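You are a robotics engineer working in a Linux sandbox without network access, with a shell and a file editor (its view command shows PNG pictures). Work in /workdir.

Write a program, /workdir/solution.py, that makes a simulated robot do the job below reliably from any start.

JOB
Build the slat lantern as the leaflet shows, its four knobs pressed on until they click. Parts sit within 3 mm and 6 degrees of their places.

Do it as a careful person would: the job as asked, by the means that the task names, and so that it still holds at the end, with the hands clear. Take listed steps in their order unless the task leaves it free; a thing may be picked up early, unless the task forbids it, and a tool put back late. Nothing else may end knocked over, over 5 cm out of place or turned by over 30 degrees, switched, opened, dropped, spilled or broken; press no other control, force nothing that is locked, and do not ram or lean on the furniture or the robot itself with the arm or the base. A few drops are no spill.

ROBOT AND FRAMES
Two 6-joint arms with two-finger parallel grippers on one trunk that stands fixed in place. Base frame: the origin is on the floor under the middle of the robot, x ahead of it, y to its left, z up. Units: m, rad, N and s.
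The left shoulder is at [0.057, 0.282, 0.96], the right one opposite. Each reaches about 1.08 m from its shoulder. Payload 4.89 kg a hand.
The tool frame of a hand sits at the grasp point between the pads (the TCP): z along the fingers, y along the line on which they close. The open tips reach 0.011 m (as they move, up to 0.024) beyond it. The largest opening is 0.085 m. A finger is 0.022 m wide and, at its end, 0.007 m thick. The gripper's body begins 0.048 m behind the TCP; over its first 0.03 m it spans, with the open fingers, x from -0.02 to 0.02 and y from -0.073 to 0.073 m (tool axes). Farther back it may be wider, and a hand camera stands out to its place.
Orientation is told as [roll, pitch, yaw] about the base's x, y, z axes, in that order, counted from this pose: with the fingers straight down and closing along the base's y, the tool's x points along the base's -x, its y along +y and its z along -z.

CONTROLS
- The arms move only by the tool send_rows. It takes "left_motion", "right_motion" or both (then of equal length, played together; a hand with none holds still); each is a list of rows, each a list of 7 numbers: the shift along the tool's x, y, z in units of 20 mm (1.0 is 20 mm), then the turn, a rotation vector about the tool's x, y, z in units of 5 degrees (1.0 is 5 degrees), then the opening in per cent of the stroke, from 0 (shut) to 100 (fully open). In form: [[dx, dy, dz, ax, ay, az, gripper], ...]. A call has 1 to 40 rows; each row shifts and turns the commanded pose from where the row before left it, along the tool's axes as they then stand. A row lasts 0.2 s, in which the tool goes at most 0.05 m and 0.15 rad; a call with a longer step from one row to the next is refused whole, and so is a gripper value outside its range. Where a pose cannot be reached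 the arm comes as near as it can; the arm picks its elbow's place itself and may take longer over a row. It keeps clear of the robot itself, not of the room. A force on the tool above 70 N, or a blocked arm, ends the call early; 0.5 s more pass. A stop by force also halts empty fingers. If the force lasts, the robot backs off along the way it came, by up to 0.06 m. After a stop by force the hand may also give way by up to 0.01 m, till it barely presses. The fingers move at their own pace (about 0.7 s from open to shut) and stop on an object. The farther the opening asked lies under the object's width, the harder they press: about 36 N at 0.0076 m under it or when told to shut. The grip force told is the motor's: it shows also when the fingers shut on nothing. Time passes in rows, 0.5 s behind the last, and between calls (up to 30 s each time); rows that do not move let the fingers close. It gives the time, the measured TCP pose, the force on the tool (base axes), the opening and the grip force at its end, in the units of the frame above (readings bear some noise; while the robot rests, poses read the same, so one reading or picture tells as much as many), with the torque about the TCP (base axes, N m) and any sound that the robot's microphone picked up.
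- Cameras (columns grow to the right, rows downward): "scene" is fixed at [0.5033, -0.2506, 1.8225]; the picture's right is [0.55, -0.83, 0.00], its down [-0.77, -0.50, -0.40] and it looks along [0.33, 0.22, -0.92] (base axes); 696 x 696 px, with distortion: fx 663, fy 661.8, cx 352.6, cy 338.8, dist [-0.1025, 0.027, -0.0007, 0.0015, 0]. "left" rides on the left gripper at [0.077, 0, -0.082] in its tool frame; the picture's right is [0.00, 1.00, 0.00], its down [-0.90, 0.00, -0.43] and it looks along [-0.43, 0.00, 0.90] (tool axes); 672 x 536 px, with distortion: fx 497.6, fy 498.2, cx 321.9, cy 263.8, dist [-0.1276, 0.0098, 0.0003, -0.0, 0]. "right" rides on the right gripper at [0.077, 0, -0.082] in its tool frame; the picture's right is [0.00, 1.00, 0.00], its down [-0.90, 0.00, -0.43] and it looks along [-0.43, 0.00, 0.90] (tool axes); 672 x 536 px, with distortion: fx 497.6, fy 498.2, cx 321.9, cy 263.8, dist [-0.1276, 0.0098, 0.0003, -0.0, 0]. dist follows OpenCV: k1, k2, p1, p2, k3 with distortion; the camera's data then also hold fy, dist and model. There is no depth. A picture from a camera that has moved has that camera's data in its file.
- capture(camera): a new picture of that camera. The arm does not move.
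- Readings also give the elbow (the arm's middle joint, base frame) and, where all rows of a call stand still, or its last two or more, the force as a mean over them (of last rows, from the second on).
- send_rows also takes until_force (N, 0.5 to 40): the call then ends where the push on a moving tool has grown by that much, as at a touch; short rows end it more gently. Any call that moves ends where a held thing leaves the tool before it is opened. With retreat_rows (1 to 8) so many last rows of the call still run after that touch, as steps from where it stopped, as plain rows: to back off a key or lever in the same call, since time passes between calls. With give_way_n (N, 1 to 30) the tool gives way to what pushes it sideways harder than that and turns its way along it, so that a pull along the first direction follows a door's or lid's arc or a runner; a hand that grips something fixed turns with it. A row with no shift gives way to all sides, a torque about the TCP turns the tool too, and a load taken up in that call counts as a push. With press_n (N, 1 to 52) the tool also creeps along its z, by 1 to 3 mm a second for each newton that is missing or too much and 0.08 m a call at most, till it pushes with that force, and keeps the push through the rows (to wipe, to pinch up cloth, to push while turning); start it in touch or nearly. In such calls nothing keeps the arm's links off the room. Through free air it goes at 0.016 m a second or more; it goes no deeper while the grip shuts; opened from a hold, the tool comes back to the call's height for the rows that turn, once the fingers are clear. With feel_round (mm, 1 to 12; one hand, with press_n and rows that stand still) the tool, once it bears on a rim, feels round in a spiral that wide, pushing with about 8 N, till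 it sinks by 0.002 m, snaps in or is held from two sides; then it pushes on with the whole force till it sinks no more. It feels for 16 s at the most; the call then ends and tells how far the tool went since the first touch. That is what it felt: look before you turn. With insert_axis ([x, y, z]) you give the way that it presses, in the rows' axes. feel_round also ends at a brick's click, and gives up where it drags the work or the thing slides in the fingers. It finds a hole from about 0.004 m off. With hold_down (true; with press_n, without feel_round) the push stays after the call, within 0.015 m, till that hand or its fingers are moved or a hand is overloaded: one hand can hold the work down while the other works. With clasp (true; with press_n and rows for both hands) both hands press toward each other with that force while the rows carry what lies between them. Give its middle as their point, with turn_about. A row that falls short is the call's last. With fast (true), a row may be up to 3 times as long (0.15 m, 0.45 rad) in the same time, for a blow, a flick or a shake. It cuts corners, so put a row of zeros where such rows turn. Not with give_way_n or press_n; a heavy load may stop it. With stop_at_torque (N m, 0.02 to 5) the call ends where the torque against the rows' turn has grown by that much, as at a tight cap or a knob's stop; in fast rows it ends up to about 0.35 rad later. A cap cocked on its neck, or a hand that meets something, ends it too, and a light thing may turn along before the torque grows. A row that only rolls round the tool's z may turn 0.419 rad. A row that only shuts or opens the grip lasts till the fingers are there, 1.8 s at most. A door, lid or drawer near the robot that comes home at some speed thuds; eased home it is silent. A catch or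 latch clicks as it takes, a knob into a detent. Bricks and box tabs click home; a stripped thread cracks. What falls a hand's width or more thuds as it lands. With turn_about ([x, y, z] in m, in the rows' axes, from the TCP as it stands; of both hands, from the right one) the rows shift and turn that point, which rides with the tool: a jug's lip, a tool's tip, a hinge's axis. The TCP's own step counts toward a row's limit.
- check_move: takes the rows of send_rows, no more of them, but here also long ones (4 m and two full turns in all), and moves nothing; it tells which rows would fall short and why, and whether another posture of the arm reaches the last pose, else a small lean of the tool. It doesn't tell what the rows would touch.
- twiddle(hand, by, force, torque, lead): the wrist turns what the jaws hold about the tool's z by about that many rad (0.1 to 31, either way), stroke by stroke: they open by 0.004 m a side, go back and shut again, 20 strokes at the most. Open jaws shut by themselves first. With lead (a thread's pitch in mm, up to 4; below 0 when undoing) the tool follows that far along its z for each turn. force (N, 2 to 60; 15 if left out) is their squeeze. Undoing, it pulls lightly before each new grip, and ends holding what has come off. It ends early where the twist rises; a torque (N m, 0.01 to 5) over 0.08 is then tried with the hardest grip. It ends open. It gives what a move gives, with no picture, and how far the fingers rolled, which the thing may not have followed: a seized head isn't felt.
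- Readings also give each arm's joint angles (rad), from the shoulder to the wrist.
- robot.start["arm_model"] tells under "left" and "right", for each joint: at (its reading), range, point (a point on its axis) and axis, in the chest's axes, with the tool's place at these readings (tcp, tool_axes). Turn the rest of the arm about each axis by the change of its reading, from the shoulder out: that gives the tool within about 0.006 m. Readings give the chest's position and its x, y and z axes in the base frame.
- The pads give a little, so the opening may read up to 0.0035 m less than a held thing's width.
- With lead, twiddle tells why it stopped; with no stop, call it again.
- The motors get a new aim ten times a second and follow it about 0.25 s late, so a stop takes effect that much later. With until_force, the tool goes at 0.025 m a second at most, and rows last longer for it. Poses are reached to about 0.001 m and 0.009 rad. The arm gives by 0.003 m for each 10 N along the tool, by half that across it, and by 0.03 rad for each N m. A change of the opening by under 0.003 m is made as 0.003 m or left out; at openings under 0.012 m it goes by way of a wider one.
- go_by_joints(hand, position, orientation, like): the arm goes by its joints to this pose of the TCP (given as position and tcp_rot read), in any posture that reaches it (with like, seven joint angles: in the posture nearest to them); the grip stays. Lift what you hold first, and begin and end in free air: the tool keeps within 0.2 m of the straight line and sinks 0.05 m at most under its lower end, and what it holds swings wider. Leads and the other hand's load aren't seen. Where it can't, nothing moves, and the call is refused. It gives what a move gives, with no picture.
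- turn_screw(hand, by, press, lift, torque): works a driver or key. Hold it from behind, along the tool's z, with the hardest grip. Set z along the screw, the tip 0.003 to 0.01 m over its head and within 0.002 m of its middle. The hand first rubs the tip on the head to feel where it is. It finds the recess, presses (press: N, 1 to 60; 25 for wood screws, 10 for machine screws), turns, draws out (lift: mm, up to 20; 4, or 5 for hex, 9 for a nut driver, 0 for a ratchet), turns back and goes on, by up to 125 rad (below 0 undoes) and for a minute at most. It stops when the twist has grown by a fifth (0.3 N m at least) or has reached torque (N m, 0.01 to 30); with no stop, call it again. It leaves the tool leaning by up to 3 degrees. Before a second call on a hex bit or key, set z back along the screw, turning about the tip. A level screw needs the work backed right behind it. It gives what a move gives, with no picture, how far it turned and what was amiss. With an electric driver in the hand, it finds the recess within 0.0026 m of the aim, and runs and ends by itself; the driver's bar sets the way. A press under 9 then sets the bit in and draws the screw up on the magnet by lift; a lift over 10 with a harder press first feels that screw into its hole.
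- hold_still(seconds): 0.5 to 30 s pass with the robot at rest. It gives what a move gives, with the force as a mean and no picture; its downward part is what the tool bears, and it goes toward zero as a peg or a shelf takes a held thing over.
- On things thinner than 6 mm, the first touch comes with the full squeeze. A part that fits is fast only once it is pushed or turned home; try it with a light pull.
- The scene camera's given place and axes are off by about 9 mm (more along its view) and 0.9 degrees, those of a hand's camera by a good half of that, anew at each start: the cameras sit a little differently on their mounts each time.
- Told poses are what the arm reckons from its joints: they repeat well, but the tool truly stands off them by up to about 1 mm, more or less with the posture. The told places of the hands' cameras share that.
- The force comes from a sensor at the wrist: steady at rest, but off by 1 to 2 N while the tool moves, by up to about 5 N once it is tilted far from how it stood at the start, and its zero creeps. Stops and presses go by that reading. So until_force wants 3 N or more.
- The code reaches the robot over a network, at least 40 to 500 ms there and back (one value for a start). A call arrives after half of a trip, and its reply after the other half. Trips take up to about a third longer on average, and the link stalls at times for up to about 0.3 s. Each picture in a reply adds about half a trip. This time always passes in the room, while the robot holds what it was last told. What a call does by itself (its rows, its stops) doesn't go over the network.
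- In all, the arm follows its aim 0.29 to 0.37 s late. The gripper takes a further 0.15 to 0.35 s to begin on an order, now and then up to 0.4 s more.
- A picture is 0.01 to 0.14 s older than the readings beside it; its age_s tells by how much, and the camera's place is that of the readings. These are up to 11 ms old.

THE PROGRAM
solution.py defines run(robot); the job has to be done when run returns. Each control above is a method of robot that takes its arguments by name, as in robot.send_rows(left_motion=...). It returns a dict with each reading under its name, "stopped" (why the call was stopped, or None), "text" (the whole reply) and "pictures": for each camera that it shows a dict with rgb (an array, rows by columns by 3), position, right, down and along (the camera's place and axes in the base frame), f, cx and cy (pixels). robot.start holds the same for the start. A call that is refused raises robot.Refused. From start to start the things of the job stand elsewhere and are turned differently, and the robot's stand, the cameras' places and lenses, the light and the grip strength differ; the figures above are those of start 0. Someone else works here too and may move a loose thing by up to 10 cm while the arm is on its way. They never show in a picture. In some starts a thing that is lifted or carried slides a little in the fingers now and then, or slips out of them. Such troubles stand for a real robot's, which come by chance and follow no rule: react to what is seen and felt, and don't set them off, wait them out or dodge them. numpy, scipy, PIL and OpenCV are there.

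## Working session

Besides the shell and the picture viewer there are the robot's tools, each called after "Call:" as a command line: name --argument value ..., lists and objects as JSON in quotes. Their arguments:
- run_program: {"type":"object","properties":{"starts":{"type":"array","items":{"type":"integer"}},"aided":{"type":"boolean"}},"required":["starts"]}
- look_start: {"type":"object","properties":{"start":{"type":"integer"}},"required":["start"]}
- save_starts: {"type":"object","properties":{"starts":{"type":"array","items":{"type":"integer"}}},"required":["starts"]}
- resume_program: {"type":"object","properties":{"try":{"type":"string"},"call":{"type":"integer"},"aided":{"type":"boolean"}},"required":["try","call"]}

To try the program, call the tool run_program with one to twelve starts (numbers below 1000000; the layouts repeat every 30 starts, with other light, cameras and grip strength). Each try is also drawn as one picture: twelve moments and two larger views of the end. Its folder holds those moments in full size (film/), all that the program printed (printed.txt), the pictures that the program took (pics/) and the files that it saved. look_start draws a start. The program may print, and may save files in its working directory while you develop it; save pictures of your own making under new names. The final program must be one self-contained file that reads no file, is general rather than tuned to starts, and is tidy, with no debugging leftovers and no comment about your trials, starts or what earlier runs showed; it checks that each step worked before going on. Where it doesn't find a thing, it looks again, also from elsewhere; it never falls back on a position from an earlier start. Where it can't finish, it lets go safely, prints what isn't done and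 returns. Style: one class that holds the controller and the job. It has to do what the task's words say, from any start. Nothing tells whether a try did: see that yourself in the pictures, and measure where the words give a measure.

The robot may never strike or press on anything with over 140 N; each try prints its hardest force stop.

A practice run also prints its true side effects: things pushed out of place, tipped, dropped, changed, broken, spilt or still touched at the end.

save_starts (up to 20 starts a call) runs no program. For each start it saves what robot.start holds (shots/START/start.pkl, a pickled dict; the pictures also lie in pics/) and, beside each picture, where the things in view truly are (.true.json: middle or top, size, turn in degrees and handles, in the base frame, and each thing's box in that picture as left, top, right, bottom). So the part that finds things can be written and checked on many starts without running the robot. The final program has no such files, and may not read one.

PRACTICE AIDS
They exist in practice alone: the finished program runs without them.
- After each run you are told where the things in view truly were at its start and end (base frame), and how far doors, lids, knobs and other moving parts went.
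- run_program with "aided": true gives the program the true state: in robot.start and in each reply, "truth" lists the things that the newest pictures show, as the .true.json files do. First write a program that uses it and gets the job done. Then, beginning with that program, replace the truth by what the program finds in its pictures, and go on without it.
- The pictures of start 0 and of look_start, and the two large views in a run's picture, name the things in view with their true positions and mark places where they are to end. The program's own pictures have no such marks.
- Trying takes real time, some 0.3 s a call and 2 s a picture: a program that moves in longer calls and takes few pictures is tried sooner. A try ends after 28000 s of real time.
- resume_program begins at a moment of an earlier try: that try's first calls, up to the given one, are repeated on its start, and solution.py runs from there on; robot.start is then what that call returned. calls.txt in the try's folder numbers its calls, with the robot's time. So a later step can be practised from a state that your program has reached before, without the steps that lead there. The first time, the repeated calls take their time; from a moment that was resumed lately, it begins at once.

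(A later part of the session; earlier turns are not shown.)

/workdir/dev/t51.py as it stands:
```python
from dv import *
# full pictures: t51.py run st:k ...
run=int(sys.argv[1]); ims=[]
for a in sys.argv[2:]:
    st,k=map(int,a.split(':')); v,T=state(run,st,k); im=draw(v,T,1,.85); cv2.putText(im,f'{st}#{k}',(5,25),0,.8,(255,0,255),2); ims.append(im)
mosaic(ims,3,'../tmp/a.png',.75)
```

```bash
cd /workdir/dev; cat p6_job.py
```

```text
# ---------------------------------------------------------------- the controller and the job

ROW_UNITS = np.repeat([20 * MM, 5 * DEG], 3)
TOUCH = 4.0             # N
STANDPOINTS = (0.66, 1.15), (0.74, 1.08), (0.6, 1.22)    # x and z of a hand that looks over the table
SEARCH = [(0, 0)] * 2 + [r * np.array([np.cos(a), np.sin(a)]) for r in (0.8 * MM, 1.7 * MM) for a in np.array([0, 3, 1, 4, 2, 5]) * 60 * DEG]
# How a part may have slid in the fingers (mm and degrees): drop and pitch, the play in these, and the play sideways.
SMALL_SLIPS = [(0, 0, 1, 0), (0, 0, 6, 0), (0, 0, 6, 3)]
ALL_SLIPS = SMALL_SLIPS + [(drop, pitch, 6, 3) for pitch in (0, 11, -11, 22, -22) for drop in (0, 10, 20, 30)][1:]
ON_TABLE, IN_SEAT = (6, 6, 0.7, 0.1, 0.1, 3), (1, 1, 0.3, 0.3, 0.3, 2)      # spreads for fitting
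PAD_PLANE = np.array([1, 0, 1, 0, 1, 0])    # the ways in which a part can sit askew between the pads


def seat(title, pose, depth, on=None, guides=(), fall=0.0):
    """A place for a part: pose() tells it, the part goes in by depth, and the guides border it."""
    return Record(title=title, pose=pose, depth=depth, on=on, guides=guides, fall=fall)


def trail(thing, offset):
    """Copies of a thing along a slide."""
    return [Record(shape=thing.shape, pose=shift(*share * offset) @ thing.pose) for share in np.linspace(0, 1, 6)]


class LanternBuilder:
    """Finds the parts, makes room, and puts the lantern together. Troubles are raised as RuntimeError."""

    def __init__(self, robot):
        self.robot = robot
        self.left, self.right = self.arms = [
            Record(name=name, side=side, shoulder=np.array([0.06, 0.42 * side, 0.96]), rest=shift(0.54, 0.42 * side, 1.12) @ DOWN,
                   mount=Record(pose=CAMERA_MOUNT), opening=STROKE, load=None, pinch=None, grip=None)
            for name, side in (("left", 1), ("right", -1))]
        self.table = self.base = None
        self.things = []
        self.drawn = dict.fromkeys(STOCK, np.zeros(3))
        self.left_to_do = ["dish", "candle", *["corner post", "door post"] * 2, *[f"{paint} slat" for paint in LAYERS] * 3,
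                           "frame", *["knob", "knob's click"] * 4]
        self.nudged, self.missed = [], []
        self.vain_searches = 0
        self.clicked = self.slipped = False
        self.read(robot.start)

    # ------------------------------------------------------------ what is known

    def other(self, arm):
        return self.left if arm is self.right else self.right

    def arm_near(self, thing):
        return self.left if thing.pose[1, 3] > 0 else self.right

    def named(self, name):
        return [thing for thing in self.things if thing.name == name]

    def without(self, *left_out):
        return [thing for thing in self.things if not any(thing is other for other in left_out)]

    def group_of(self, thing):
        """What a thing stands on, or the thing itself, followed by all that moves with it."""
        root = thing.on or thing
        return [root, *[other for other in self.things if other.on is root]]

    def obstacles(self, *left_out):
        return solids_of([*self.without(*left_out), *filter(None, [self.table])])

    # ------------------------------------------------------------ moving

    def read(self, reply):
        self.reply = reply
        self.clicked = self.clicked or "snap" in reply.get("heard", "")
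        for arm in self.arms:
            arm.tool = shift(*reply[f"{arm.name}_position"]) @ screw(np.r_[0, 0, 0, Rotation.from_euler("xyz", reply[f"{arm.name}_tcp_rot"]).as_rotvec()]) @ DOWN
            arm.width = reply[f"{arm.name}_grip_width"]
            if arm.load:
                arm.load.pose = arm.tool @ inv(arm.grip)

    def send(self, arm, tools, **options):
        """Plays one row for each tool pose. Tells whether a touch ended them."""
        poses = [arm.tool, *tools]
        rows = [[*map(float, twist_of(inv(a) @ b) / ROW_UNITS), 0.0 if arm.load else float(100 * arm.opening / STROKE)] for a, b in zip(poses, poses[1:])]
        for first in range(0, len(rows), 40):
            try:
                self.read(self.robot.send_rows(**{f"{arm.name}_motion": rows[first:first + 40]}, **options))
            except self.robot.Refused as refusal:
                raise RuntimeError(f"a move was refused: {refusal}") from None
            stopped, part = self.reply["stopped"] or "", arm.load
            if part and (arm.width < 0.5 * arm.pinch.width or "left the tool" in stopped):
                self.slipped = True
                self.let_go(arm, part.pose, None)
                raise RuntimeError(f"the {part.name} has slipped out of the fingers")
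            if stopped and "until_force" in options:
                return True
            if stopped:
                raise RuntimeError(f"the {arm.name} arm {stopped}")
        return False

    def glide(self, arm, goal, step=0.012, force=None):
        """Goes straight to a pose, or till the push grows by force. Tells whether it did grow."""
        count = 1 + int(max(norm(spot(goal) - spot(arm.tool)) / step, angle_between(goal, arm.tool) / 0.05))
        tools = [between(arm.tool, goal, k / count) for k in range(1, count + 1)]
        tools = within_reach(arm, tools + [goal], STRETCH + 0.008)
        return self.send(arm, tools, **({"until_force": force} if force else {}))

    def steer(self, arm, goal, point):
        """Brings the tool to a pose close by, till this point of the tool's frame is just in its place."""
        for _ in range(4):
            miss = apply(goal, point) - apply(arm.tool, point)
            if angle_between(goal, arm.tool) > 0.7 * DEG or norm(miss) > 1.5 * MM:
                self.glide(arm, goal, 0.005)
            elif norm(miss[:2]) > 0.3 * MM:
                self.glide(arm, shift(*0.6 * miss) @ arm.tool)

    def travel(self, arm, goal):
        """Goes round all that is known to a pose, with the other arm out of the way."""
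        other = self.other(arm)
        if goal is not arm.rest and norm(spot(other.tool) - spot(other.rest)) > 0.02:
            self.travel(other, other.rest)
        widths = {arm.width} if arm.load else {round(arm.width, 2), round(arm.opening, 2)}
        balls, solids = np.vstack([hand_balls(arm, width, arm.load, arm.grip) for width in widths]), self.obstacles(arm.load)
        for least, stops in itertools.product((6 * MM, 2 * MM), ([arm.tool, goal], [arm.tool, arm.rest, goal])):
            legs = [route(arm, a, b, balls, solids, least) for a, b in zip(stops, stops[1:])]
            if None not in legs:
                break
        else:
            raise RuntimeError(f"the {arm.name} arm has no free way")
        self.send(arm, [*itertools.chain(*legs), goal, goal])
        if norm(spot(arm.tool) - spot(goal)) > 0.015:
            raise RuntimeError(f"the {arm.name} arm fell short")

    def set_opening(self, arm, opening):
        arm.opening = opening
        self.send(arm, [arm.tool])

    def back_off(self, arm):
        self.glide(arm, arm.tool @ shift(z=-BACK_OFF))

    def persist(self, step, failure):
        """Repeats a step till it tells that it is done. After repeated trouble, all is looked over first."""
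        troubles = []
        for _ in range(14):
            try:
                if len(troubles) > 1:
                    self.review()
                if step():
                    return
            except RuntimeError as trouble:
                troubles.append(str(trouble))
                if self.left.load or self.right.load or troubles.count(str(trouble)) > 3:
                    raise
                print(trouble)
        raise RuntimeError(failure)

    # ------------------------------------------------------------ looking

    def look(self, arm):
        return make_view(self.robot.capture(camera=arm.name)["pictures"][arm.name], arm.tool, arm.width, arm.mount)

    def peer(self, arm, point, distance, aside=0.0):
        """Looks at a point from about this far beyond the fingers, with the heading turned aside as far as there is room."""
        yaw = np.arctan2(*(point - arm.shoulder)[1::-1]) + aside
        balls, solids = hand_balls(arm, arm.opening), self.obstacles()
        for swing in (0, 30, -30, 60, -60, 90, -90):
            tools = np.array([shift(*point) @ pointing(yaw + swing * DEG, tilt * DEG) @ shift(-0.015, 0, -distance - extra)
                              for extra in (0, 0.05, 0.1) for tilt in TILTS])
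            tools = np.concatenate([tools, within_reach(arm, tools[-2:], 0.76)[::-1]])
            usable = (strain(arm, tools) < 0.8) & (clearance(arm, tools, balls, solids) > 0.02)
            if usable.any():
                self.travel(arm, tools[usable.argmax()])
                break
        return self.look(arm)

    @staticmethod
    def refit(thing, views, others, spread):
        """Moves a thing to where the views show it, close to where it was thought to be. Gives its support, or 0."""
        best, merit = None, 0.5
        sure = 1 if thing.name == "slat rack" else 0.6      # its slots repeat, so that the colours have to tell
        for scale in (0, 1, 2.2) if thing.name in ("base", *STOCK) else (0, 1):
            trial = Record(**vars(thing))
            support = settle(trial, views, others, np.multiply(spread, max(scale, 1)), rough=scale > 0)
            if support > merit and (support > sure or likeness(trial, views, others)[0] > 0.3):
                best, merit = trial.pose, support + 0.05
            if merit > (0.68 if scale else 0.8):
                break
        if best is None:
            return 0
        thing.pose = best
        return merit - 0.05

    def refresh(self, thing, views):
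        """Fits a thing together with all that it moves with. Tells whether it was seen."""
        group = self.group_of(thing)
        for last in (False, True):
            whole = Record(name=group[0].name, shape=merged(group), pose=group[0].pose)
            support = self.refit(whole, views, self.without(*group), ON_TABLE)
            if last or support > 0.85 or whole.name != "slat rack" or not self.read_leans(group, views):
                break
        self.shift_group(group, whole.pose)
        return support > 0

    def read_leans(self, group, views):
        """Fits the slat rack by itself, and then its slats, which lean once knocked. Tells whether any leans anew."""
        bare, pivot, anew = Record(**vars(group[0])), shift(z=5 * MM), False
        if self.refit(bare, views, self.without(group[0]), ON_TABLE):
            self.shift_group(group, bare.pose)
            for slat in itertools.filterfalse(fallen, group[1:]):
                turns = [0, *(np.array([0, 11, -11]) * DEG - np.arcsin(slat.pose[2, 1]))]
                options = [new_thing(slat.name, slat.pose @ pivot @ turn(X, angle) @ inv(pivot)) for angle in turns]
                present, *supports = [settle(option, views, self.without(slat), IN_SEAT, False) for option in options]
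                if max(supports) > max(present + 0.15, 0.7):
                    slat.pose, anew = options[1 + np.argmax(supports)].pose, True
        return anew

    @staticmethod
    def shift_group(group, pose):
        change = screw(twist_of(pose @ inv(group[0].pose)))
        for thing in group:
            thing.pose = change @ thing.pose

    def refine(self, part, views):
        """Fits one part within the play of its seat."""
        return self.refit(part, views, self.without(part), IN_SEAT) > 0

    def fit_load(self, arm, views, slips, needed):
        """Finds how the part sits in the fingers, near one of these slips. Tells whether that is clear enough."""
        part, others, tool = arm.load, self.without(arm.load), views[0].tool
        if part.name == "frame":    # its round handle can also roll between the pads
            before = tool @ inv(arm.grip)
            pivot, rolling, pitching = before @ shift(z=HANDLE), 1.5, 1
        else:
            before = tool @ inv(arm.pinch.pose @ screw(twist_of(inv(arm.pinch.pose) @ arm.grip) * PAD_PLANE))
            pivot = shift(*apply(tool, 0.01 * Z)) @ turn(Z, np.arctan2(-tool[0, 1], tool[1, 1]))
            rolling, pitching = 0, 0.1 if part.name == "knob" else 1
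        best, merit = None, needed
        for drop, pitch, size, aside in slips:
            pitched = pivot @ turn(Y, pitch * pitching * DEG) @ inv(pivot) @ before
            trial = new_thing(part.name, raised(pitched, -drop * MM))
            play = np.array([aside, 0, size, size * rolling, size * pitching, 0])
            for share in (1, 0.4, 0.15) if size > 1 else ():
                align(job_for(trial, views, play * share, pivot), others)
            job, = fit([job_for(trial, views, np.where(play > 0, play, 0.6), pivot)], others, spans=(3, 2, 1.5))
            rating = job.support - 0.02 * (size - 1 + aside) - 0.002 * (drop + abs(pitch))
            if rating > merit and job.seen > 5:
                best, merit = trial.pose, rating
                if job.support > 0.8:
                    break
        if best is not None:
            arm.grip = inv(best) @ tool
            part.pose = arm.tool @ inv(arm.grip)
        return best is not None

    def check_load(self, arm, view):
        """Finds how the carried part sits in the fingers; if in doubt, also against another background."""
        views = [focused(view, arm.load)]
        if not self.fit_load(arm, views, SMALL_SLIPS, 0.6):
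            self.glide(arm, raised(arm.tool, 0.05))
            views.append(Record(**{**vars(focused(self.look(arm), arm.load)), "tool": view.tool, "gripper": view.gripper}))
            if not self.fit_load(arm, views, ALL_SLIPS, 0.4):
                raise RuntimeError(f"the {arm.load.name} can't be made out in the fingers")

    def overview(self, standpoint=0):
        """Pictures of the whole table."""
        views, (x, height) = [], STANDPOINTS[standpoint % len(STANDPOINTS)]
        for arm, ys in ((self.left, (0.45, 0.15)), (self.right, (-0.12, -0.38))):
            arm.opening = STROKE
            for y in ys:
                self.travel(arm, shift(x, y, height) @ DOWN)
                views.append(self.look(arm))
        return views

    def survey(self):
        """Finds the cameras on their mounts, the table, and all that stands on it."""
        views = self.overview()
        for arm in self.arms:
            if calibrate([view for view in views if view.mount is arm.mount]) < 0.7:
                raise RuntimeError(f"the {arm.name} camera doesn't show its fingers")
        wanted = ["leaflet", "slat rack", "base", "frame", "post rack", "dish", "candle"] + ["knob"] * 4
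        for standpoint in range(len(STANDPOINTS)):
            views = self.overview(standpoint) if standpoint else views
            self.table = self.table or find_table(views)
            for name in list(wanted) if self.table else ():
                thing = find(name, views, self.things, top_of(self.table), rests=KINDS[name].rests[:1])
                stock = stock_of(thing, views, self.things) if thing else []
< truncated lines 284-666 >
...ace in self.rack_places(thing, [UPRIGHT])
                          if norm(spot(place.pose()) - balls[:, :3].mean(0)) > 0.09]
                if self.plan(thing, places):
                    self.bring(thing, lambda: places)
                    return True
        return False

    def free(self, part):
        """Takes a part that can't be gripped one step toward a grip, and finds it again."""
        move = self.best_nudge(part)
        leaning = abs(np.sin(2 * lean(part.pose))) > 0.2
        if (leaning or not (move and move.handy)) and self.move_neighbour(part):
            arm = self.arm_near(part)
        elif move:
            arm = move.arm
            self.nudge(move)
            self.review(part)
        else:
            raise RuntimeError(f"the {part.name} can't be taken up")
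        self.locate(arm, part)

    def nudge(self, move):
        arm, tool = move.arm, move.tool
        self.nudged.append(move)
        arm.opening = 0
        self.travel(arm, raised(tool, 0.035))
        touched = self.glide(arm, raised(tool, -8 * MM if move.drawn else 0), 0.003, TOUCH)
        if touched and move.drawn:
            shares = np.r_[np.zeros(6), np.linspace(0, 1, 8 + int(norm(move.stroke) / 0.006))]
            self.send(arm, [shift(*share * move.stroke) @ arm.tool for share in shares], press_n=1.5 * TOUCH)
        elif not touched:
            self.glide(arm, shift(*move.stroke) @ tool, 0.004, force=2 * TOUCH)
        self.glide(arm, raised(arm.tool, BACK_OFF))

    def bring(self, part, seats):
        """Brings a part to one of the seats that seats() gives."""
        def step():
            if part.lost:
                self.locate(self.arm_near(part), part)
            return self.put_right(part) if fallen(part) else self.carry(part, seats())

        self.persist(step, f"the {part.name} could not be placed")

    # ------------------------------------------------------------ making room

    def set_aside(self, part, keep_off=()):
        if not self.plan(part, self.spare_places(part, keep_off)):
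            raise RuntimeError(f"the {part.name} is out of reach")
        self.bring(part, lambda: self.spare_places(part, keep_off))

    def bring_nearer(self, part):
        """Makes a part easier to get at: draws its rack nearer, or puts it down at a better place."""
        if not part.on:
            return self.put_right(part)
        rack = part.on
        offset = self.rack_offset(rack) if rack.name in STOCK else np.zeros(3)
        if norm(offset) < 0.012:
            raise RuntimeError(f"the {part.name} is out of reach")
        self.draw(rack, offset)

    def draw(self, rack, offset):
        self.drawn[rack.name] = self.drawn[rack.name] + offset
        self.slide(rack, offset)

    def rack_offset(self, rack):
        """The slide that brings all in a rack within reach of the arm on its side."""
        arm = self.left if rack.name == "slat rack" else self.right
        tools = np.array([raised(thing.pose @ GRIPS[family(thing)][0].pose, 0.03) for thing in self.group_of(rack)[1:]])
        return self.best_offset(rack, lambda offset: overreach(arm, shift(*offset) @ tools, 0.785))

    def best_offset(self, root, penalty, keep_off=()):
        """The free slide of a base or rack that is least in length and penalty together."""
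        group = self.group_of(root)
        solids = solids_of([thing for thing in self.without(*group) if thing.name not in ROUND] + list(keep_off))
        balls = carried_balls(root.pose, root.shape)
        rim = apply(inv(self.table.pose), balls[:, :3])[:, 0] - balls[:, 3]
        offsets = np.array(list(itertools.product(np.arange(-0.25, 0.001, 0.01), np.arange(-0.12, 0.121, 0.01), [0])))
        offsets = offsets[offsets[:, 0] + rim.min() > min(rim.min(), 0.005) - 1e-4]
        costs = np.array([norm(offset) + penalty(offset) for offset in offsets])
        least = min(gap(solids, balls[:, :3], balls[:, 3]) - MM, 8 * MM)
        best, limit = np.zeros(3), np.inf
        for cost, offset in sorted(zip(costs, offsets), key=lambda entry: entry[0]):
            if cost >= limit:
                break
            gaps = [gap(solids, balls[:, :3] + share * offset, balls[:, 3]) for share in (1, 0.75, 0.5, 0.25)]
            cost += 2 * (ROOMY - gaps[0])
            if min(gaps) > least and cost < limit:
                best, limit = offset, cost
        return best

    def slide(self, root, offset, keep_off=()):
        """Slides the base or a rack over the table, after clearing its way."""
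        goal = spot(root.pose) + offset
        if norm(offset) < 0.012:
            return
        swept = trail(root, offset)
        for thing in self.without():
            balls = carried_balls(thing.pose, thing.shape)
            if thing.name in ROUND and not thing.on and gap(solids_of(swept), balls[:, :3], balls[:, 3]) < 12 * MM:
                self.set_aside(thing, [*swept, *keep_off])
        self.persist(lambda: self.shove(root, goal), f"the {root.name} won't slide")

    def shove(self, root, goal):
        """One go at sliding the base by its recess, or a rack by a grip. Tells whether it is at the goal."""
        handle, way = self.handle_for(root, (goal - spot(root.pose)) * (1, 1, 0))
        arm = way.arm
        if not self.reach_for(arm, handle, way.grip, way.start):
            return False
        offset = (goal - spot(root.pose)) * (1, 1, 0)
        play = unit(offset) * (16 if root is self.base else 1) * MM
        try:
            if root is self.base:
                self.glide(arm, raised(arm.tool, -4 * MM), 0.001, TOUCH)
                self.glide(arm, raised(arm.tool, 0.5 * MM))
            else:
                self.shut_on(arm, handle, way.grip)
            before = spot(arm.tool)
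            self.glide(arm, shift(*offset + play) @ arm.tool, 0.005, force=25)
            self.shift_group(self.group_of(root), shift(*(spot(arm.tool) - before - play) * (1, 1, 0)) @ root.pose)
            self.glide(arm, shift(*-play / 2) @ arm.tool, 0.005)
        finally:
            self.set_opening(arm, way.grip.opening)
            self.back_off(arm)
        if not self.refresh(root, [self.peer(arm, spot(handle.pose), 0.2)]):
            self.seek(arm, root)
        return norm((goal - spot(root.pose))[:2]) < 0.015

    def handle_for(self, root, offset):
        """What to hold for a slide, and how."""
        group = self.group_of(root)
        best, limit = None, np.inf
        for handle in group[1:] if root.name == "slat rack" else group:
            floor = solids_of([self.table])
            solids = solids_of(self.without(handle, root))
            poses = same_poses(handle, handle.pose)
            for grip, arm in itertools.product(GRIPS[family(handle)], self.arms):
                ends = shift(*offset * 1.1) @ poses @ grip.pose
                fits = np.isfinite(strain(arm, ends))
                fits[fits] = clearance(arm, ends[fits], hand_balls(arm, grip.opening), self.obstacles(*group)) > 8 * MM if fits.any() else []
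                start = fits.any() and easiest(arm, grip, poses[fits], 0, floor, solids, limit - grip.cost)
                if start:
                    limit = grip.cost + start[0]
                    best = handle, Record(arm=arm, grip=grip, start=inv(handle.pose) @ poses[fits][start[1]])
        if best is None:
            raise RuntimeError(f"the {root.name} is out of reach")
        return best

    def make_room(self):
        """Slides the base to where both arms reach over it, and fetches the knobs that the lantern would hide."""
        corners = np.array([self.base.pose @ shift(*corner * MM, 0.18) @ DOWN for corner in SOCKETS])
        sides = np.array([self.base.pose @ turn(Z, k * 90 * DEG) @ shift(55 * MM, 0, 0.22) @ DOWN for k in range(4)])
        rack, = self.named("slat rack")
        lane = trail(rack, self.rack_offset(rack))
        offset = self.best_offset(self.base, lambda offset: max(overreach(self.right, shift(*offset) @ corners, 0.775),
                                                                overreach(self.left, shift(*offset) @ sides, 0.775)), lane)
        lantern = Record(name="lantern", shape=shape([box((-75, 75), (-75, 75), (0, 210))], ball=0.04), pose=shift(*offset) @ self.base.pose, on=None)
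        self.slide(self.base, offset, [lantern, *lane])
        lantern.pose = self.base.pose
        for knob in self.named("knob"):
            present, self.things = self.things, [lantern, *[thing for thing in self.things if not thing.on]]
            later = self.plan(knob, self.spare_places(knob))
            self.things = present
            if not (later and later.cost < 2.5) and self.plan(knob, self.spare_places(knob)):
                self.set_aside(knob, [lantern, *lane])

    # ------------------------------------------------------------ the steps of the leaflet

    def post_seats(self, quarter=0):
        """The sockets: back left, back right, front left, front right. The door is on the base's -x side."""
        def socket(title, x, y, yaw):
            place = turn(Z, quarter * 90 * DEG) @ shift(x * MM, y * MM, BASE_TOP) @ turn(Z, yaw * DEG)
            return seat(f"the {title} socket", lambda: self.base.pose @ place, TENON, self.base)

        return [socket("back left", 55, 55, 180), socket("back right", 55, -55, 90),
                socket("front left", -55, 55, 0), socket("front right", -55, -55, 0)]

    def choose_door(self):
        """Chooses the door's side and each post's socket so that all are easy to reach; gives the posts by socket."""
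        pairs = [sorted(self.named(name), key=lambda post: post.pose[0, 3]) for name in ("corner post", "door post")]
        choices = []
        for quarter in range(4):
            seats = self.post_seats(quarter)
            total, order = 0.2 * -np.cos(heading(self.base.pose) + quarter * 90 * DEG), []
            for pair, sockets in zip(pairs, (seats[:2], seats[2:])):
                costs = np.array([[getattr(self.plan(post, [socket]), "cost", 10) for post in pair] for socket in sockets])
                crossed = np.trace(costs[::-1]) < np.trace(costs)
                total += min(np.trace(costs), np.trace(costs[::-1]))
                order += pair[::-1] if crossed else pair
            choices.append((total, quarter, order))
        _, quarter, posts = min(choices)
        self.base.pose = self.base.pose @ turn(Z, quarter * 90 * DEG)
        return posts

    def slat_seat(self, title, posts, layer):
        def pose():
            mouths = []
            for post, other in (posts, posts[::-1]):
                toward = np.round(unit(apply(inv(post.pose), spot(other.pose))))
                mouths.append(apply(post.pose, toward * 9 * MM + POST_TOP * Z))
            middle, along = np.mean(mouths, 0), mouths[1] - mouths[0]
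            return shift(*middle[:2], self.base.pose[2, 3] + BASE_TOP + layer * SLAT_HEIGHT) @ turn(Z, np.arctan2(along[1], along[0]))

        return seat(f"the {title} grooves", pose, POST_TOP - layer * SLAT_HEIGHT, self.base, posts, fall=0.024 if layer == 0 else 0)

    def install(self, part, place):
        self.bring(part, lambda: [place])
        self.left_to_do.remove(part.name)
        print(f"{part.name}: in {place.title}")

    def put_back(self, rack):
        """Slides a rack back by as much as it was drawn."""
        offset, self.drawn[rack.name] = self.drawn[rack.name], np.zeros(3)
        self.slide(rack, -offset)

    def press(self, knob, place):
        """Presses a knob with the shut fingers, harder and harder. Tells whether it has clicked."""
        arm, tool = self.touch_for(knob, spot(knob.pose) + KNOB_HEIGHT * Z) or (None, None)
        if not arm:
            raise RuntimeError("the knob is out of reach")
        touch = inv(knob.pose) @ tool
        arm.opening = 0
        self.travel(arm, raised(knob.pose @ touch, 0.03))
        views = [self.look(arm)]
        if not self.refresh(knob, views):
            self.seek(arm, self.base)
            return False
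        self.refit(knob, views, self.without(knob), (1, 1, 4, 0.5, 0.5, 0))
        self.steer(arm, raised(knob.pose @ touch, 0.014), np.zeros(3))
        if self.glide(arm, raised(arm.tool, -0.024), 0.002, TOUCH):
            for force in (12, 22, 32, 42, 52):
                if not self.clicked:
                    self.send(arm, [arm.tool] * 6, press_n=force)
        self.back_off(arm)
        if not (self.clicked or self.sits(arm, knob) or self.locate(arm, knob, [Record(seat=place, way=UPRIGHT)])):
            self.bring(knob, lambda: [place])
        return self.clicked

    def build(self):
        self.survey()
        self.make_room()
        base, dish, candle, frame, post_rack, slat_rack = (self.named(name)[0] for name in ("base", "dish", "candle", "frame", *STOCK))
        self.install(dish, seat("the recess", lambda: raised(base.pose, BASE_TOP - RECESS_DEPTH), RECESS_DEPTH, base))
        self.install(candle, seat("the dish", lambda: moved_to(base.pose, spot(dish.pose) + DISH_FLOOR * Z), 16 * MM, base, [dish]))
        posts = self.choose_door()
        for post, socket in sorted(zip(posts, self.post_seats()), key=lambda pair: (pair[0].name, pair[0].pose[0, 3])):
            self.install(post, socket)
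        self.put_back(post_rack)
        for layer, paint in enumerate(LAYERS):
            slats = sorted(self.named(f"{paint} slat"), key=lambda slat: -slat.pose[0, 3])
            for slat, title, (a, b) in zip(slats, ("left", "back", "right"), ((2, 0), (0, 1), (3, 1))):
                if len(self.group_of(slat_rack)) == 2:
                    self.put_back(slat_rack)
                self.install(slat, self.slat_seat(title, (posts[a], posts[b]), layer))
        self.install(frame, seat("its place over the pins", lambda: base.pose @ shift(z=BASE_TOP + POST_TOP) @ turn(Z, 90 * DEG), PIN, base))
        for knob, hole in zip(self.named("knob"), SOCKETS):
            place = seat("its place on a pin", lambda: frame.pose @ shift(*hole * MM, FRAME_TOP), PIN - FRAME_TOP, base, [frame])
            self.clicked = False
            self.install(knob, place)
            self.persist(lambda: self.press(knob, place), "the knob doesn't click")
            self.left_to_do.remove("knob's click")
        self.put_back(post_rack)

    def clear(self, arm):
        """Sets down what a hand still holds, and takes the arm back."""
        if arm.load:
            self.glide(arm, raised(arm.tool, TABLE_TOP - arm.tool[2, 3]), 0.005, TOUCH)
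            self.let_go(arm, arm.load.pose, None)
        self.travel(arm, arm.rest)

    def work(self):
        for step in (self.build, lambda: self.clear(self.left), lambda: self.clear(self.right)):
            try:
                step()
            except Exception as trouble:
                print(f"Stopped: {trouble}")
        print("Not done: " + ", ".join(self.left_to_do) if self.left_to_do else "The lantern is built.")


def run(robot):
    LanternBuilder(robot).work()
```

```bash
cd /workdir/dev; sed -n 284,480p p6_job.py
```

```text
                if thing and len(stock) == len(blanks_in(name, UPRIGHT)):
                    self.things += [thing, *stock]
                    wanted.remove(name)
            if not wanted:
                break
        else:
            raise RuntimeError("not found: " + ", ".join(wanted))
        self.base, = self.named("base")
        posts = self.group_of(self.named("post rack")[0])[1:]
        for pair in (posts[:2], posts[2:]):
            self.read_grooves(self.right, pair)

    def read_grooves(self, arm, posts):
        """Looks closely at posts in their rack, till it is clear which way their grooves face."""
        arm.opening, views = 0.04, []
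        for aside in (0, 50, -50, 0):
            views.append(self.peer(arm, np.mean([spot(post.pose) for post in posts], 0) + POST_TOP * Z, 0.09, aside * DEG))
            if not self.refresh(posts[0], views):
                self.seek(arm, posts[0].on)
                views = []
                continue
            for post in posts:
                settle_turned(post, views, self.without(post), (1, 1, 0.3, 0.3, 0.3, 3))
            if all([turn_by_grooves(post, views, self.without(post)) for post in posts]):
                return

    def glances(self, arm, places):
        """Views from three sides of each of these places in turn, and last of the whole table, each with the region shown."""
        arm.opening, swing = STROKE, (0, 33, -33)[self.vain_searches % 3]
        for place in places:
            point = np.r_[place[:2], max(TABLE_TOP, place[2] - 0.05)]
            views = [self.peer(arm, point, 0.22, (swing + aside) * DEG) for aside in (-65, 0, 65)]
            yield views, (np.maximum(place[:2] - 0.18, top_of(self.table)[0]), place[:2] + 0.18)
        yield self.overview(self.vain_searches), top_of(self.table)
        self.vain_searches += 1

    def seek(self, arm, thing):
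        """Finds a thing again that isn't where it was thought to be: with what it stood on, or else by itself."""
        root, before = thing.on or thing, spot(thing.pose)
        if root is self.base or root.name in STOCK:
            print(f"looking for the {root.name}")
            group = self.group_of(root)
            known = [other for other in self.without(*group) if not fallen(other)]
            rests = [(moved_to(root.pose, (0, 0, 0)), -35, 35)]
            for views, region in self.glances(arm, [spot(root.pose)]):
                found = find(root.name, views, known, region, form=merged(group), rests=rests)
                if found:
                    self.shift_group(group, found.pose)
                    break
            else:
                raise RuntimeError(f"the {root.name} is not to be found")
            if thing is root or norm(spot(thing.pose) - before) > 4 * MM:
                return
        self.locate(arm, thing, [Record(seat=self.seat_under(thing), way=UPRIGHT)] if thing.on else [])

    def locate(self, arm, part, options=()):
        """Finds a part that may have fallen. If it is in the seat of one of these options, gives that option."""
        print(f"looking for the {part.name}")
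        hints = [option.seat.pose() @ option.way for option in options]
        here = np.r_[spot(part.pose)[:2], TABLE_TOP]
        places = sorted(map(spot, hints), key=lambda place: norm((place - here)[:2]))
        if not places or norm((places[0] - here)[:2]) > 0.06:
            places.insert(0, here)
        last, part.pose, part.on, part.lost = part.pose, moved_to(part.pose, places[0]), None, True
        for views, region in self.glances(arm, places):
            pose = find_anyhow(part, views, self.without(part), region, [*hints, last])
            if pose is not None:
                break
        else:
            raise RuntimeError(f"the {part.name} is not to be found")
        part.pose, part.lost = pose, False
        for option, hint in zip(options, hints):
            if norm((spot(pose) - spot(hint)) * (1, 1, 0.6)) < 2.5 * MM and pose[:3, 2] @ hint[:3, 2] > np.cos(3 * DEG):
                part.on = option.seat.on
                return option
        for slot in self.rack_places(part, [UPRIGHT]) if family(part) == "slat" and not fallen(part) else ():
            if norm(spot(pose) - spot(slot.pose())) < 4 * MM:
                part.on = slot.on
        return None

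    def review(self, *left_out):
        """Checks that all on the table is where it was thought to be."""
        views = self.overview()
        loose = [thing for thing in self.without(*left_out) if not thing.on and thing.name != "leaflet"]
        for thing in [thing for thing in loose if not self.refresh(thing, views)]:
            self.seek(self.arm_near(thing), thing)

    # ------------------------------------------------------------ planning

    def surroundings(self, part, support):
        """The solids that a hand may come close to at a part, and all the others."""
        floor, sunk = [self.table, *filter(None, [support])], 0
        if not part.on:
            balls = carried_balls(part.pose, part.shape)
            floor += [thing for thing in self.without(part, support) if top_height(thing) < (balls[:, 2] - balls[:, 3]).min() + 3 * MM]
            sunk = np.clip(gap(solids_of(floor), balls[:, :3], balls[:, 3]) - 0.2 * MM, -3 * MM, 0)
        return (solids_of([Record(shape=thing.shape, pose=raised(thing.pose, sunk)) for thing in floor]),
                solids_of(self.without(part, *floor)))

    def plan(self, part, seats):
        """The easiest way to bring a part to one of these seats, or None."""
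        if not seats:
            return None
        starts = same_poses(part, part.pose)
        ends = np.concatenate([raised(same_poses(part, s.pose()), s.fall) for s in seats])
        here, there = self.surroundings(part, part.on), self.surroundings(part, seats[0].on)
        snug = not part.on or any(lean(thing.pose) > 4 * DEG for thing in self.group_of(part))
        best, limit = None, np.inf
        for grip, arm in itertools.product(grips_for(part, snug), self.arms):
            if any(old.grip is grip and old.arm is arm and norm(old.point - spot(part.pose)) < 4 * MM for old in self.missed):
                continue
            start = easiest(arm, grip, starts, self.depth_of(part) + HOVER, *here, limit - grip.cost)
            end = start and easiest(arm, grip, ends, self.entry(part, seats[0]) - seats[0].fall, *there, limit - grip.cost - start[0])
            if end:
                limit = grip.cost + start[0] + end[0]
                which, way = divmod(end[1], len(starts))
                best = Record(cost=limit, arm=arm, grip=grip, seat=seats[which], way=same_poses(part, UPRIGHT)[way],
                              start=inv(part.pose) @ starts[start[1]], point=spot(part.pose))
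        return best

    @staticmethod
    def depth_of(part):
        """How deep a part sits in its rack."""
        return {"post": TENON, "slat": 10 * MM}.get(family(part), 0)

    @staticmethod
    def entry(part, place):
        """How high over its seat a part begins to go straight down; a slat begins above the pins."""
        return place.depth + (PIN + 6 * MM if family(part) == "slat" else HOVER)

    def spare_places(self, part, keep_off=(), rest=UPRIGHT):
        """Free seats on the table where a part can wait: easy ones for the left and the right arm in turn."""
        lo, hi = top_of(self.table)
        points = np.array(list(itertools.product(np.arange(lo[0] + 0.05, 0.9, 0.02), np.arange(lo[1] + 0.15, hi[1] - 0.1, 0.02), [TABLE_TOP + 0.01])))
        size = norm(apply(rest, part.shape.balls[:, :3])[:, :2]).max()
        room = distances(solids_of([*self.without(part), *keep_off]), points).min(0) - size
        costs = [0.5 * norm(points - spot(part.pose)) + 5 * np.maximum(0.08 - room, 0) + np.where(room < 0.035, np.inf, 0)
                 + 3 * np.maximum(posture(arm, np.array([shift(*point) @ DOWN for point in points])).stretch - 0.7, 0)
                 for arm in self.arms]
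        poses = []
        for cost in costs * 4:
            if np.isfinite(cost.min()):
                point = points[cost.argmin()]
                poses.append(shift(*point[:2], TABLE_TOP) @ rest)
                cost[norm(points - point) < 0.05] = np.inf
        return [seat("a spare place", pose.copy, 0) for pose in poses]

    def rack_places(self, part, rests):
        """The free seats in the rack of a post or slat."""
        rack, *others = self.group_of(self.named(f"{family(part)} rack")[0])
        places = [place @ rest for place in STOCK[rack.name][1] for rest in rests
                  if all(other is part or norm(spot(other.pose) - spot(rack.pose @ place)) > 0.015 for other in others)]
        return [seat("its rack", lambda place=place: rack.pose @ place, self.depth_of(part), rack) for place in places]

    # ------------------------------------------------------------ taking and placing

    def reach_for(self, arm, thing, grip, start):
        """Brings the open fingers round a thing. Tells whether it was where it was thought to be."""
        arm.opening = grip.opening
        expected = thing.pose
        self.travel(arm, within_reach(arm, [thing.pose @ start @ grip.pose @ shift(z=-BACK_OFF)])[0])
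        for stage, distance in enumerate((25 * MM, 0, 0)):
            views = [self.look(arm)]
            if not self.refresh(thing, views) or thing.on and not self.refine(thing, views):
                self.glide(arm, raised(arm.tool, BACK_OFF if stage else 0))
                self.seek(arm, thing)
                return False
            moved = norm(spot(thing.pose) - spot(expected)) + 0.1 * angle_between(thing.pose, expected)
            if moved > (6 * MM if stage else 16 * MM):
                self.glide(arm, arm.tool @ shift(z=-BACK_OFF if stage else 0))
                return False
            expected = thing.pose
            goal = thing.pose @ start @ grip.pose @ shift(z=-distance)
            if stage == 0:
                self.glide(arm, goal @ shift(z=-0.02))
            if self.glide(arm, goal, 0.005, force=TOUCH + 2 if stage < 2 else None):
                self.back_off(arm)
                raise RuntimeError(f"the fingers met something on the way to the {thing.name}")
        return True

    def shut_on(self, arm, part, grip):
        self.set_opening(arm, 0)
        if abs(arm.width - grip.width) > 4 * MM:
            self.set_opening(arm, grip.opening)
            self.back_off(arm)
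            raise RuntimeError(f"the fingers missed the {part.name}")

    def take(self, way, part):
        """Lifts a part. Tells whether it was in its place. If it slides in the fingers, it is put down again."""
        arm = way.arm
        if not self.reach_for(arm, part, way.grip, way.start):
            return False
        self.shut_on(arm, part, way.grip)
        lift, pose = self.depth_of(part) + HOVER, part.pose
        arm.load, arm.pinch, arm.grip, part.on = part, way.grip, inv(pose @ way.start) @ arm.tool, None
        self.glide(arm, raised(arm.tool, lift), 0.006)
        seen = self.fit_load(arm, [focused(self.look(arm), part)], SMALL_SLIPS, 0.47)
```

```bash
cd /workdir/dev; sed -n 481,668p p6_job.py
```

```text
        if seen and norm(spot(arm.grip) - spot(way.grip.pose)) < 5 * MM and angle_between(arm.grip, way.grip.pose) < 5 * DEG:
            return True
        self.glide(arm, raised(arm.tool, -lift), 0.003, TOUCH)
        self.let_go(arm, pose, None)
        self.slipped = True
        raise RuntimeError(f"the {part.name} has slid in the fingers")

    def let_go(self, arm, pose, support):
        part, arm.load = arm.load, None
        part.pose, part.on = pose, support
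        self.set_opening(arm, arm.pinch.opening)
        self.back_off(arm)

    def check_seat(self, place, view):
        """Fits what a seat is in. Tells whether that is still there."""
        seen = not place.on or self.refresh(place.on, [view])
        for guide in place.guides if seen else ():
            self.refine(guide, [view])
        return seen

    def put(self, way):
        """Carries the held part to its seat, feels its way in, and lets go."""
        arm, place, part = way.arm, way.seat, way.arm.load
        entry, mouth = self.entry(part, place), place.depth + 3 * MM

        def tool_at(height, offset=(0, 0)):
            return shift(*offset, height) @ place.pose() @ way.way @ arm.grip

        self.travel(arm, tool_at(entry))
        sought = False
        for offset in SEARCH:
            view = self.look(arm)
            self.check_load(arm, view)
            if not (self.check_seat(place, view) or sought):
                sought = True
                self.seek(arm, place.on)
                self.travel(arm, tool_at(entry))
                continue
            self.steer(arm, tool_at(entry, offset), spot(inv(arm.grip)))
            if not self.glide(arm, tool_at(mouth, offset), 0.004, TOUCH):
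                self.check_seat(place, self.look(arm))
                self.steer(arm, tool_at(mouth, offset), spot(inv(arm.grip)))
                if self.lower(arm, place):
                    break
            self.glide(arm, raised(arm.tool, tool_at(entry)[2, 3] - arm.tool[2, 3]), 0.004)
        else:
            raise RuntimeError(f"the {part.name} won't go into {place.title}")
        self.let_go(arm, place.pose() @ way.way, place.on)

    def lower(self, arm, place):
        """Lowers the held part from just over its seat's mouth, as far as the hand has room. Tells whether it went in."""
        def height():
            return arm.load.pose[2, 3] - place.pose()[2, 3]

        def meets(level, step):
            return height() - level > MM and self.glide(arm, raised(arm.tool, level - height()), step, TOUCH)

        end = -3 * MM
        if place.fall:
            ends = np.arange(place.fall, end, -2 * MM)
            free = clearance(arm, [raised(arm.tool, e - height()) for e in ends], hand_balls(arm, arm.pinch.opening), self.obstacles(arm.load)) > 3.5 * MM
            end = ends[max(0, free.cumprod().sum() - 1)]
        if not meets(max(place.depth - 5 * MM, end), 0.002):
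            if meets(max(end, 4 * MM), 0.005):
                meets(max(end, 4 * MM), 0.004)
            meets(end, 0.002)
        on_end = family(arm.load) == "slat" and fallen(arm.load)    # its length below the fingers is hard to see
        return height() < max(end, 0) + np.clip(0.35 * place.depth, 2.2 * MM, 8 * MM) + on_end * 3 * MM

    def carry(self, part, seats):
        """One go at bringing a part to one of these seats; if it goes wrong, the part is put back. Tells whether it got there."""
        way = self.plan(part, seats)
        if way is None:
            self.bring_nearer(part)
            return False
        back = Record(arm=way.arm, seat=self.seat_under(part), way=way.start)
        self.slipped = False
        try:
            if not self.take(way, part):
                return False
            self.put(way)
        except RuntimeError as trouble:
            held = way.arm.load
            if held:
                self.put(back)
            if not self.slipped:
                if held:
                    self.locate(way.arm, part, [back])
                if not part.on:
                    self.missed.append(way)
                raise
            print(trouble)
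        else:
            if self.sits(way.arm, part):
                return True
        return self.locate(way.arm, part, [back, way]) is way

    def seat_under(self, part):
        """The place where a part stands, as a seat."""
        support = part.on or Record(pose=UPRIGHT)
        place = inv(support.pose) @ part.pose
        return seat("its old place", lambda: support.pose @ place, self.depth_of(part), part.on)

    def sits(self, arm, part):
        """Looks, from up to three sides, whether a part stands where it was put."""
        group = self.group_of(part)
        top = max(map(top_height, group))
        share = 0.3 if part.on is self.base and part.name != "knob" else 0.8
        point = np.r_[(1 - share) * spot(group[0].pose)[:2] + share * spot(part.pose)[:2], top - 0.024]
        views = []
        for aside in (0, 60, -60):
            views.append(self.peer(arm, point, 0.1, aside * DEG))
            seen, trial = self.refresh(part, views), Record(**vars(part))
            if part.on:
                seen = self.refit(trial, views, self.without(part), (1.5, 1.5, 2, 1, 1, 2))
            if seen and norm((spot(trial.pose) - spot(part.pose)) * (1, 1, 0.6)) < 2.5 * MM:
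                for thing in group:
                    if thing is part or family(thing) == "post":
                        self.refine(thing, views)
                return True
        return False

    def put_right(self, part):
        """Takes a fallen or hemmed-in part one step on: upright, a slat onto its end, to lie more handily, or toward more room."""
        quarters = [turn(Z, k * 90 * DEG) for k in range(4 if family(part) == "post" else 1)]
        stands = [self.rack_places(part, quarters) if family(part) in ("post", "slat") else self.spare_places(part)]
        if family(part) == "slat":
            stands.append(self.rack_places(part, [ON_END]))
        seats = next((seats for seats in stands if self.plan(part, seats)), None)
        pose, limit = part.pose, np.inf
        for yaw in range(0, 360, 45) if not seats and fallen(part) and family(part) in LYING else ():
            rest = turn(Z, yaw * DEG) @ LYING[family(part)]
            for place in self.spare_places(part, rest=rest)[:4]:
                choice = [seat(place.title, (place.pose() @ quarter).copy, 0) for quarter in quarters]
                first, part.pose = self.plan(part, choice), place.pose()
                second, part.pose = first and self.plan(part, stands[-1]), pose
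                if second and first.cost + second.cost < limit:
                    seats, limit = choice, first.cost + second.cost
        if not seats:
            self.free(part)
        elif self.carry(part, seats) and family(part) == "post" and part.on:
            self.read_grooves(self.right, [part])

    def touch_for(self, part, point):
        """The easiest way to bring the shut fingertips to a point at a part: an arm and a tool pose, or None."""
        poses = np.array([shift(*point) @ turn(Z, yaw * DEG) for yaw in range(0, 360, 15)])
        ways = [(way[0] + grip.cost, arm, poses[way[1]] @ grip.pose) for grip in GRIPS["fingertips"] for arm in self.arms
                if (way := easiest(arm, grip, poses, HOVER, *self.surroundings(part, None)))]
        return min(ways, key=lambda way: way[0])[1:] if ways else None

    def best_nudge(self, part):
        """The untried move that leaves a part easiest to grip, or else with more room and nearer. None if there is none."""
        solids, moves = solids_of(self.without(part)), []
        for move in nudges(part, solids, self.table):
            if not any(norm(move.point - old.point) < 0.012 and unit(move.stroke) @ unit(old.stroke) > 0.8 for old in self.nudged):
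                poses = same_poses(part, shift(*move.offset) @ part.pose)
                costs = [way[0] + grip.cost for grip in grips_for(part) for arm in self.arms
                         if (way := easiest(arm, grip, poses, self.depth_of(part) + HOVER, *self.surroundings(part, None), 4))]
                reach = min(norm((spot(poses[0]) - arm.shoulder)[:2]) for arm in self.arms)
                move.handy = bool(costs)
                move.cost = min(costs + [6]) - 100 * move.gain + 10 * norm(move.offset) + 20 * max(0, reach - 0.85)
                moves.append(move)
        for move in sorted(moves, key=lambda move: move.cost):
            move.arm, move.tool = self.touch_for(part, move.point) or (None, None)
            if move.arm:
                tools = np.array([shift(*share * move.stroke) @ move.tool for share in np.linspace(0, 1, 12)])
                room = clearance(move.arm, tools, hand_balls(move.arm, 0), solids).min()
                if np.isfinite(strain(move.arm, tools)).all() and room > 1.5 * MM:
                    return move
        return None

    def move_neighbour(self, part):
        """Moves a rack, or a thing in a rack, away from a part that it hems in. Tells whether there was one to move."""
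        balls = carried_balls(part.pose, part.shape)
        close = [thing for thing in self.without(part) if gap(solids_of([thing]), balls[:, :3], balls[:, 3]) < 0.025]
        for rack in close:
            if rack.name == "post rack" or rack.name == "slat rack" and len(self.group_of(rack)) > 1:
                apart = rack.pose[1, 3] - self.base.pose[1, 3]
                wanted = np.sign(apart) * np.clip(0.28 - abs(apart), 0, 0.07) * Y
                offset = self.best_offset(rack, lambda offset: 3 * norm(offset - wanted), [part])
                if norm(offset) > 0.015:
                    self.draw(rack, offset)
                    return True
        for thing in close:
            if thing.on and thing.on.name in STOCK:
                places = [place for place in self.rack_places(thing, [UPRIGHT])
                          if norm(spot(place.pose()) - balls[:, :3].mean(0)) > 0.09]
                if self.plan(thing, places):
```

```bash
cd /workdir/dev; export OMP_NUM_THREADS=1; python t51.py 27 117:131 117:132 117:133; cat dv.py
```

```text
import sys,os,glob,pickle,json,time
for f in sorted(glob.glob('/workdir/dev/p[0-9]_*.py')): exec(compile(open(f).read(),f,'exec'))
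from util import mosaic,loadpic,onz
np.set_printoptions(precision=2,suppress=True,linewidth=200)
def draw(view,things,s=2,gam=1,others=None):
    im=cv2.resize((255*(view.rgb[:,:,::-1]/255.)**gam).astype(np.uint8),None,fx=s,fy=s,interpolation=cv2.INTER_CUBIC)
    for t in things:
        e=seen_edges(view,t,things if others is None else others)
        if not len(e.points): continue
        match_edges(e,1.5)
        for q,m,tr in zip(e.pixels,e.offset,e.trust):
            cv2.circle(im,tuple(int(v) for v in np.round(((q+.5)*s-.5)*8)),8,(0,255,0) if abs(m)<1 and tr>0.1 else (0,0,255),-1,cv2.LINE_AA,3)
    return im
def ps(T): return '%s yaw %.1f lean %.1f'%(np.round(spot(T)*1e3,1),heading(T)/DEG,lean(T)/DEG)
def toolpose(r,h):
    T=shift(*r[h+'_position']); T[:3,:3]=Rotation.from_euler('xyz',r[h+'_tcp_rot']).as_matrix()@np.diag([-1.,1,-1]); return T
def truth(st):
    out={}
    for f in glob.glob(f'/workdir/shots/{st%30}/pics/*.true.json'):
        for t in json.load(open(f))['things']:
            n={'lantern base':'base','candle dish':'dish','pillar candle':'candle'}.get(t['name'],t['name'])
            z=.766 if 'post' in n else .746 if 'slat' in n else .74
            out[n,tuple(t['centre'])]=new_thing(n,shift(*t['centre'][:2],z)@turn(Z,t['yaw']*DEG))
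    return list(out.values())
def survey(path):
    log=pickle.load(open(path,'rb')); V=[]
    for h in('left','right'):
        m=Record(); vs=[make_view(p,toolpose(r,h),r[h+'_grip_width'],m) for hh,tag,r,p in log if hh==h and tag=='survey']
        m.support=calibrate(vs); V+=vs
    return V
COL={'walnut':(40,60,110),'beech':(120,180,220),'white':(255,255,255),'brass':(0,170,220),'wax':(200,240,250),'red':(40,40,220),'yellow':(0,220,240),'teal':(170,150,0),'paper':(230,230,230),None:(90,90,90)}
def topmap(things,title='',S=330):
    im=np.full((int(.68*S),int(1.3*S),3),150,np.uint8)
    px=lambda p:np.c_[(0.65-p[:,1])*S,(1.24-p[:,0])*S].round().astype(np.int32)
    for t in things:
        if t.name=='table': cv2.polylines(im,[px(apply(t.pose,np.array([[0,-.7,0],[0,.7,0]])))],0,(0,0,0)); continue
        for P,h,r,c in zip(t.shape.solids.pose,t.shape.solids.half,t.shape.solids.round,t.shape.paints):
            C=np.array(list(itertools.product((-1,1),repeat=3)))*h if not r else np.array([(np.cos(a),np.sin(a),z) for a in np.arange(12)*np.pi/6 for z in(-1,1)])*h
            cv2.fillConvexPoly(im,cv2.convexHull(px(apply(t.pose@P,C))),COL[c])
    for s in(1,-1):
        for r,c in((.88,(255,0,0)),(.915,(0,130,0))): cv2.circle(im,tuple(px(np.array([[.06,.42*s,0]]))[0].tolist()),int(r*S),c,1)
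    cv2.putText(im,title,(4,16),0,.55,(0,0,0),2); cv2.rectangle(im,(0,0),im.shape[1::-1],(0,0,0))
    return im
import re
def rundir(run,st): return glob.glob(f'/workdir/runs/{run:03d}_start{st}')[0]
@functools.lru_cache(2)
def states(run,st): return pickle.load(open(rundir(run,st)+'/states.pkl','rb'))
def state(run,st,k,when='after'):
    s=states(run,st)[k]; p=dict(s['pic']); p['rgb']=cv2.imdecode(np.frombuffer(s['png'],np.uint8),1)
    v=make_view(p,s['tool'],s['width'],Record(pose=s['mount']))
    snap=s.get(when,s['before']); T=[new_thing(n,P) for n,P,_ in snap]
    for t,(n,P,i) in zip(T,snap): t.on=T[i] if i is not None else None
    return v,[t for t in T if t.name!='table']
def show(items,n=2,s=1,box=None,out='../tmp/a.png',gam=.8):
    ims=[]
    for run,st,k in items:
        v,T=state(run,st,k); im=draw(v,T,2,gam)
        if box: im=im[box[1]*2:box[3]*2,box[0]*2:box[2]*2].copy()
        cv2.putText(im,f'{st}#{k}',(5,30),0,1,(255,0,255),2); ims.append(im)
    mosaic(ims,n,out,s/2)
def held_of(v,T): return min([t for t in T if t.on is None and family(t) in GRIPS and t.name!='base'],key=lambda t:norm(apply(t.pose,t.shape.balls[:,:3])-spot(v.tool)).min())
class _R:
    start={f'{h}_{k}':v for h in('left','right') for k,v in(('position',[.54,.36 if h=='left' else -.36,1.12]),('tcp_rot',[0,0,0]),('grip_width',.085))}
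def builder(run,st,k,when='before'):
    v,T=state(run,st,k,when); B=LanternBuilder(_R); B.things=T; B.base=B.named('base')[0]; B.table=new_thing('table',states(run,st)[k]['before'][-1][1]); return B
```

View /workdir/tmp/a.png

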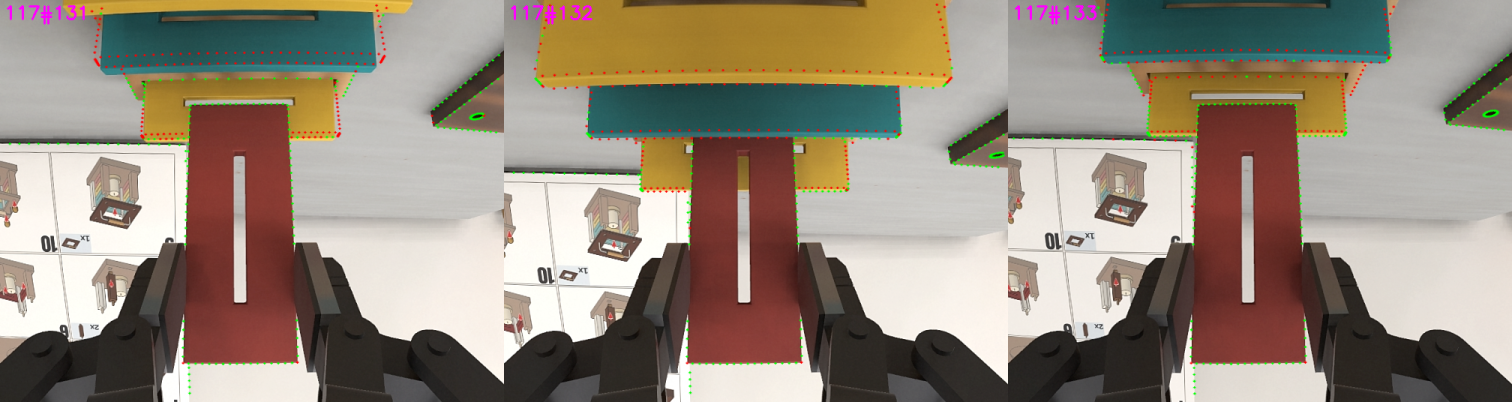

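```bash
cd /workdir/dev; cat tr.sh; W=150 ./tr.sh 027 117 | grep -n "#1[1-3][0-9]" | tail -70; tail -30 /workdir/runs/027_start117/printed.txt
```

```text
#!/bin/bash
# tr.sh run start [from [to]]  : compact trace
f=$(printf "/workdir/runs/%03d_start%d/trace.txt" $1 $2)
awk -v a=${3:-0} -v b=${4:-99999} '{ if ($1+0>0) n=$1+0; if (n>=a && n<=b) print }' $f | sed -e 's/{"[a-z]* joints allow[^}]*}//' -e 's/stopped in row.*as much as.*/TOUCH/' -e "s/{'until_force': \([0-9.]*\)}/uf\1/" -e 's/install\/bring\/carry\///' -e 's/, /,/g' -e 's/  */ /g' -e 's/\/glide//' -e 's/\/look//' -e 's/ rows / r/' | cut -c1-${W:-170}
t138 DROP dish row 22/24 [731.0, -13.0, 807.0]
t152 the dish has slipped out of the fingers
t152 looking for the dish
t287 DROP corner post row 18/26 [669.0, -58.0, 1061.0]
t300 the corner post has slipped out of the fingers
t300 looking for the corner post
t579 DROP red slat row 8/22 [798.0, 168.0, 991.0]
t589 the red slat has slipped out of the fingers
t589 looking for the red slat
t645 looking for the red slat
t684 the fingers missed the red slat
t724 looking for the red slat
t796 DROP red slat row 14/22 [852.0, 269.0, 892.0]
t808 the red slat has slipped out of the fingers
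t808 looking for the red slat
t1143 looking for the red slat
t1153 the red slat won't go into its rack
t1522 looking for the red slat
t1533 the red slat won't go into its rack
t1582 the red slat has slid in the fingers
t1582 looking for the red slat
t1901 looking for the red slat
t1912 the red slat won't go into its rack
t1961 looking for the slat rack
t2230 looking for the red slat
t2241 CRASH ['bring', 'persist', 'step', 'put_right', 'carry', 'put']
t2241 Stopped: the red slat won't go into its rack
t2250 Not done: yellow slat, teal slat, red slat, yellow slat, teal slat, red slat, yellow slat, teal slat, frame, knob, knob's click, knob, knob's click, knob, knob's click, knob, knob's click
end t2250 calls 1262 pics 312 cpu 197awk: fatal: cannot open file `/workdir/runs/023_start117/trace.txt' for reading: No such file or directory
```

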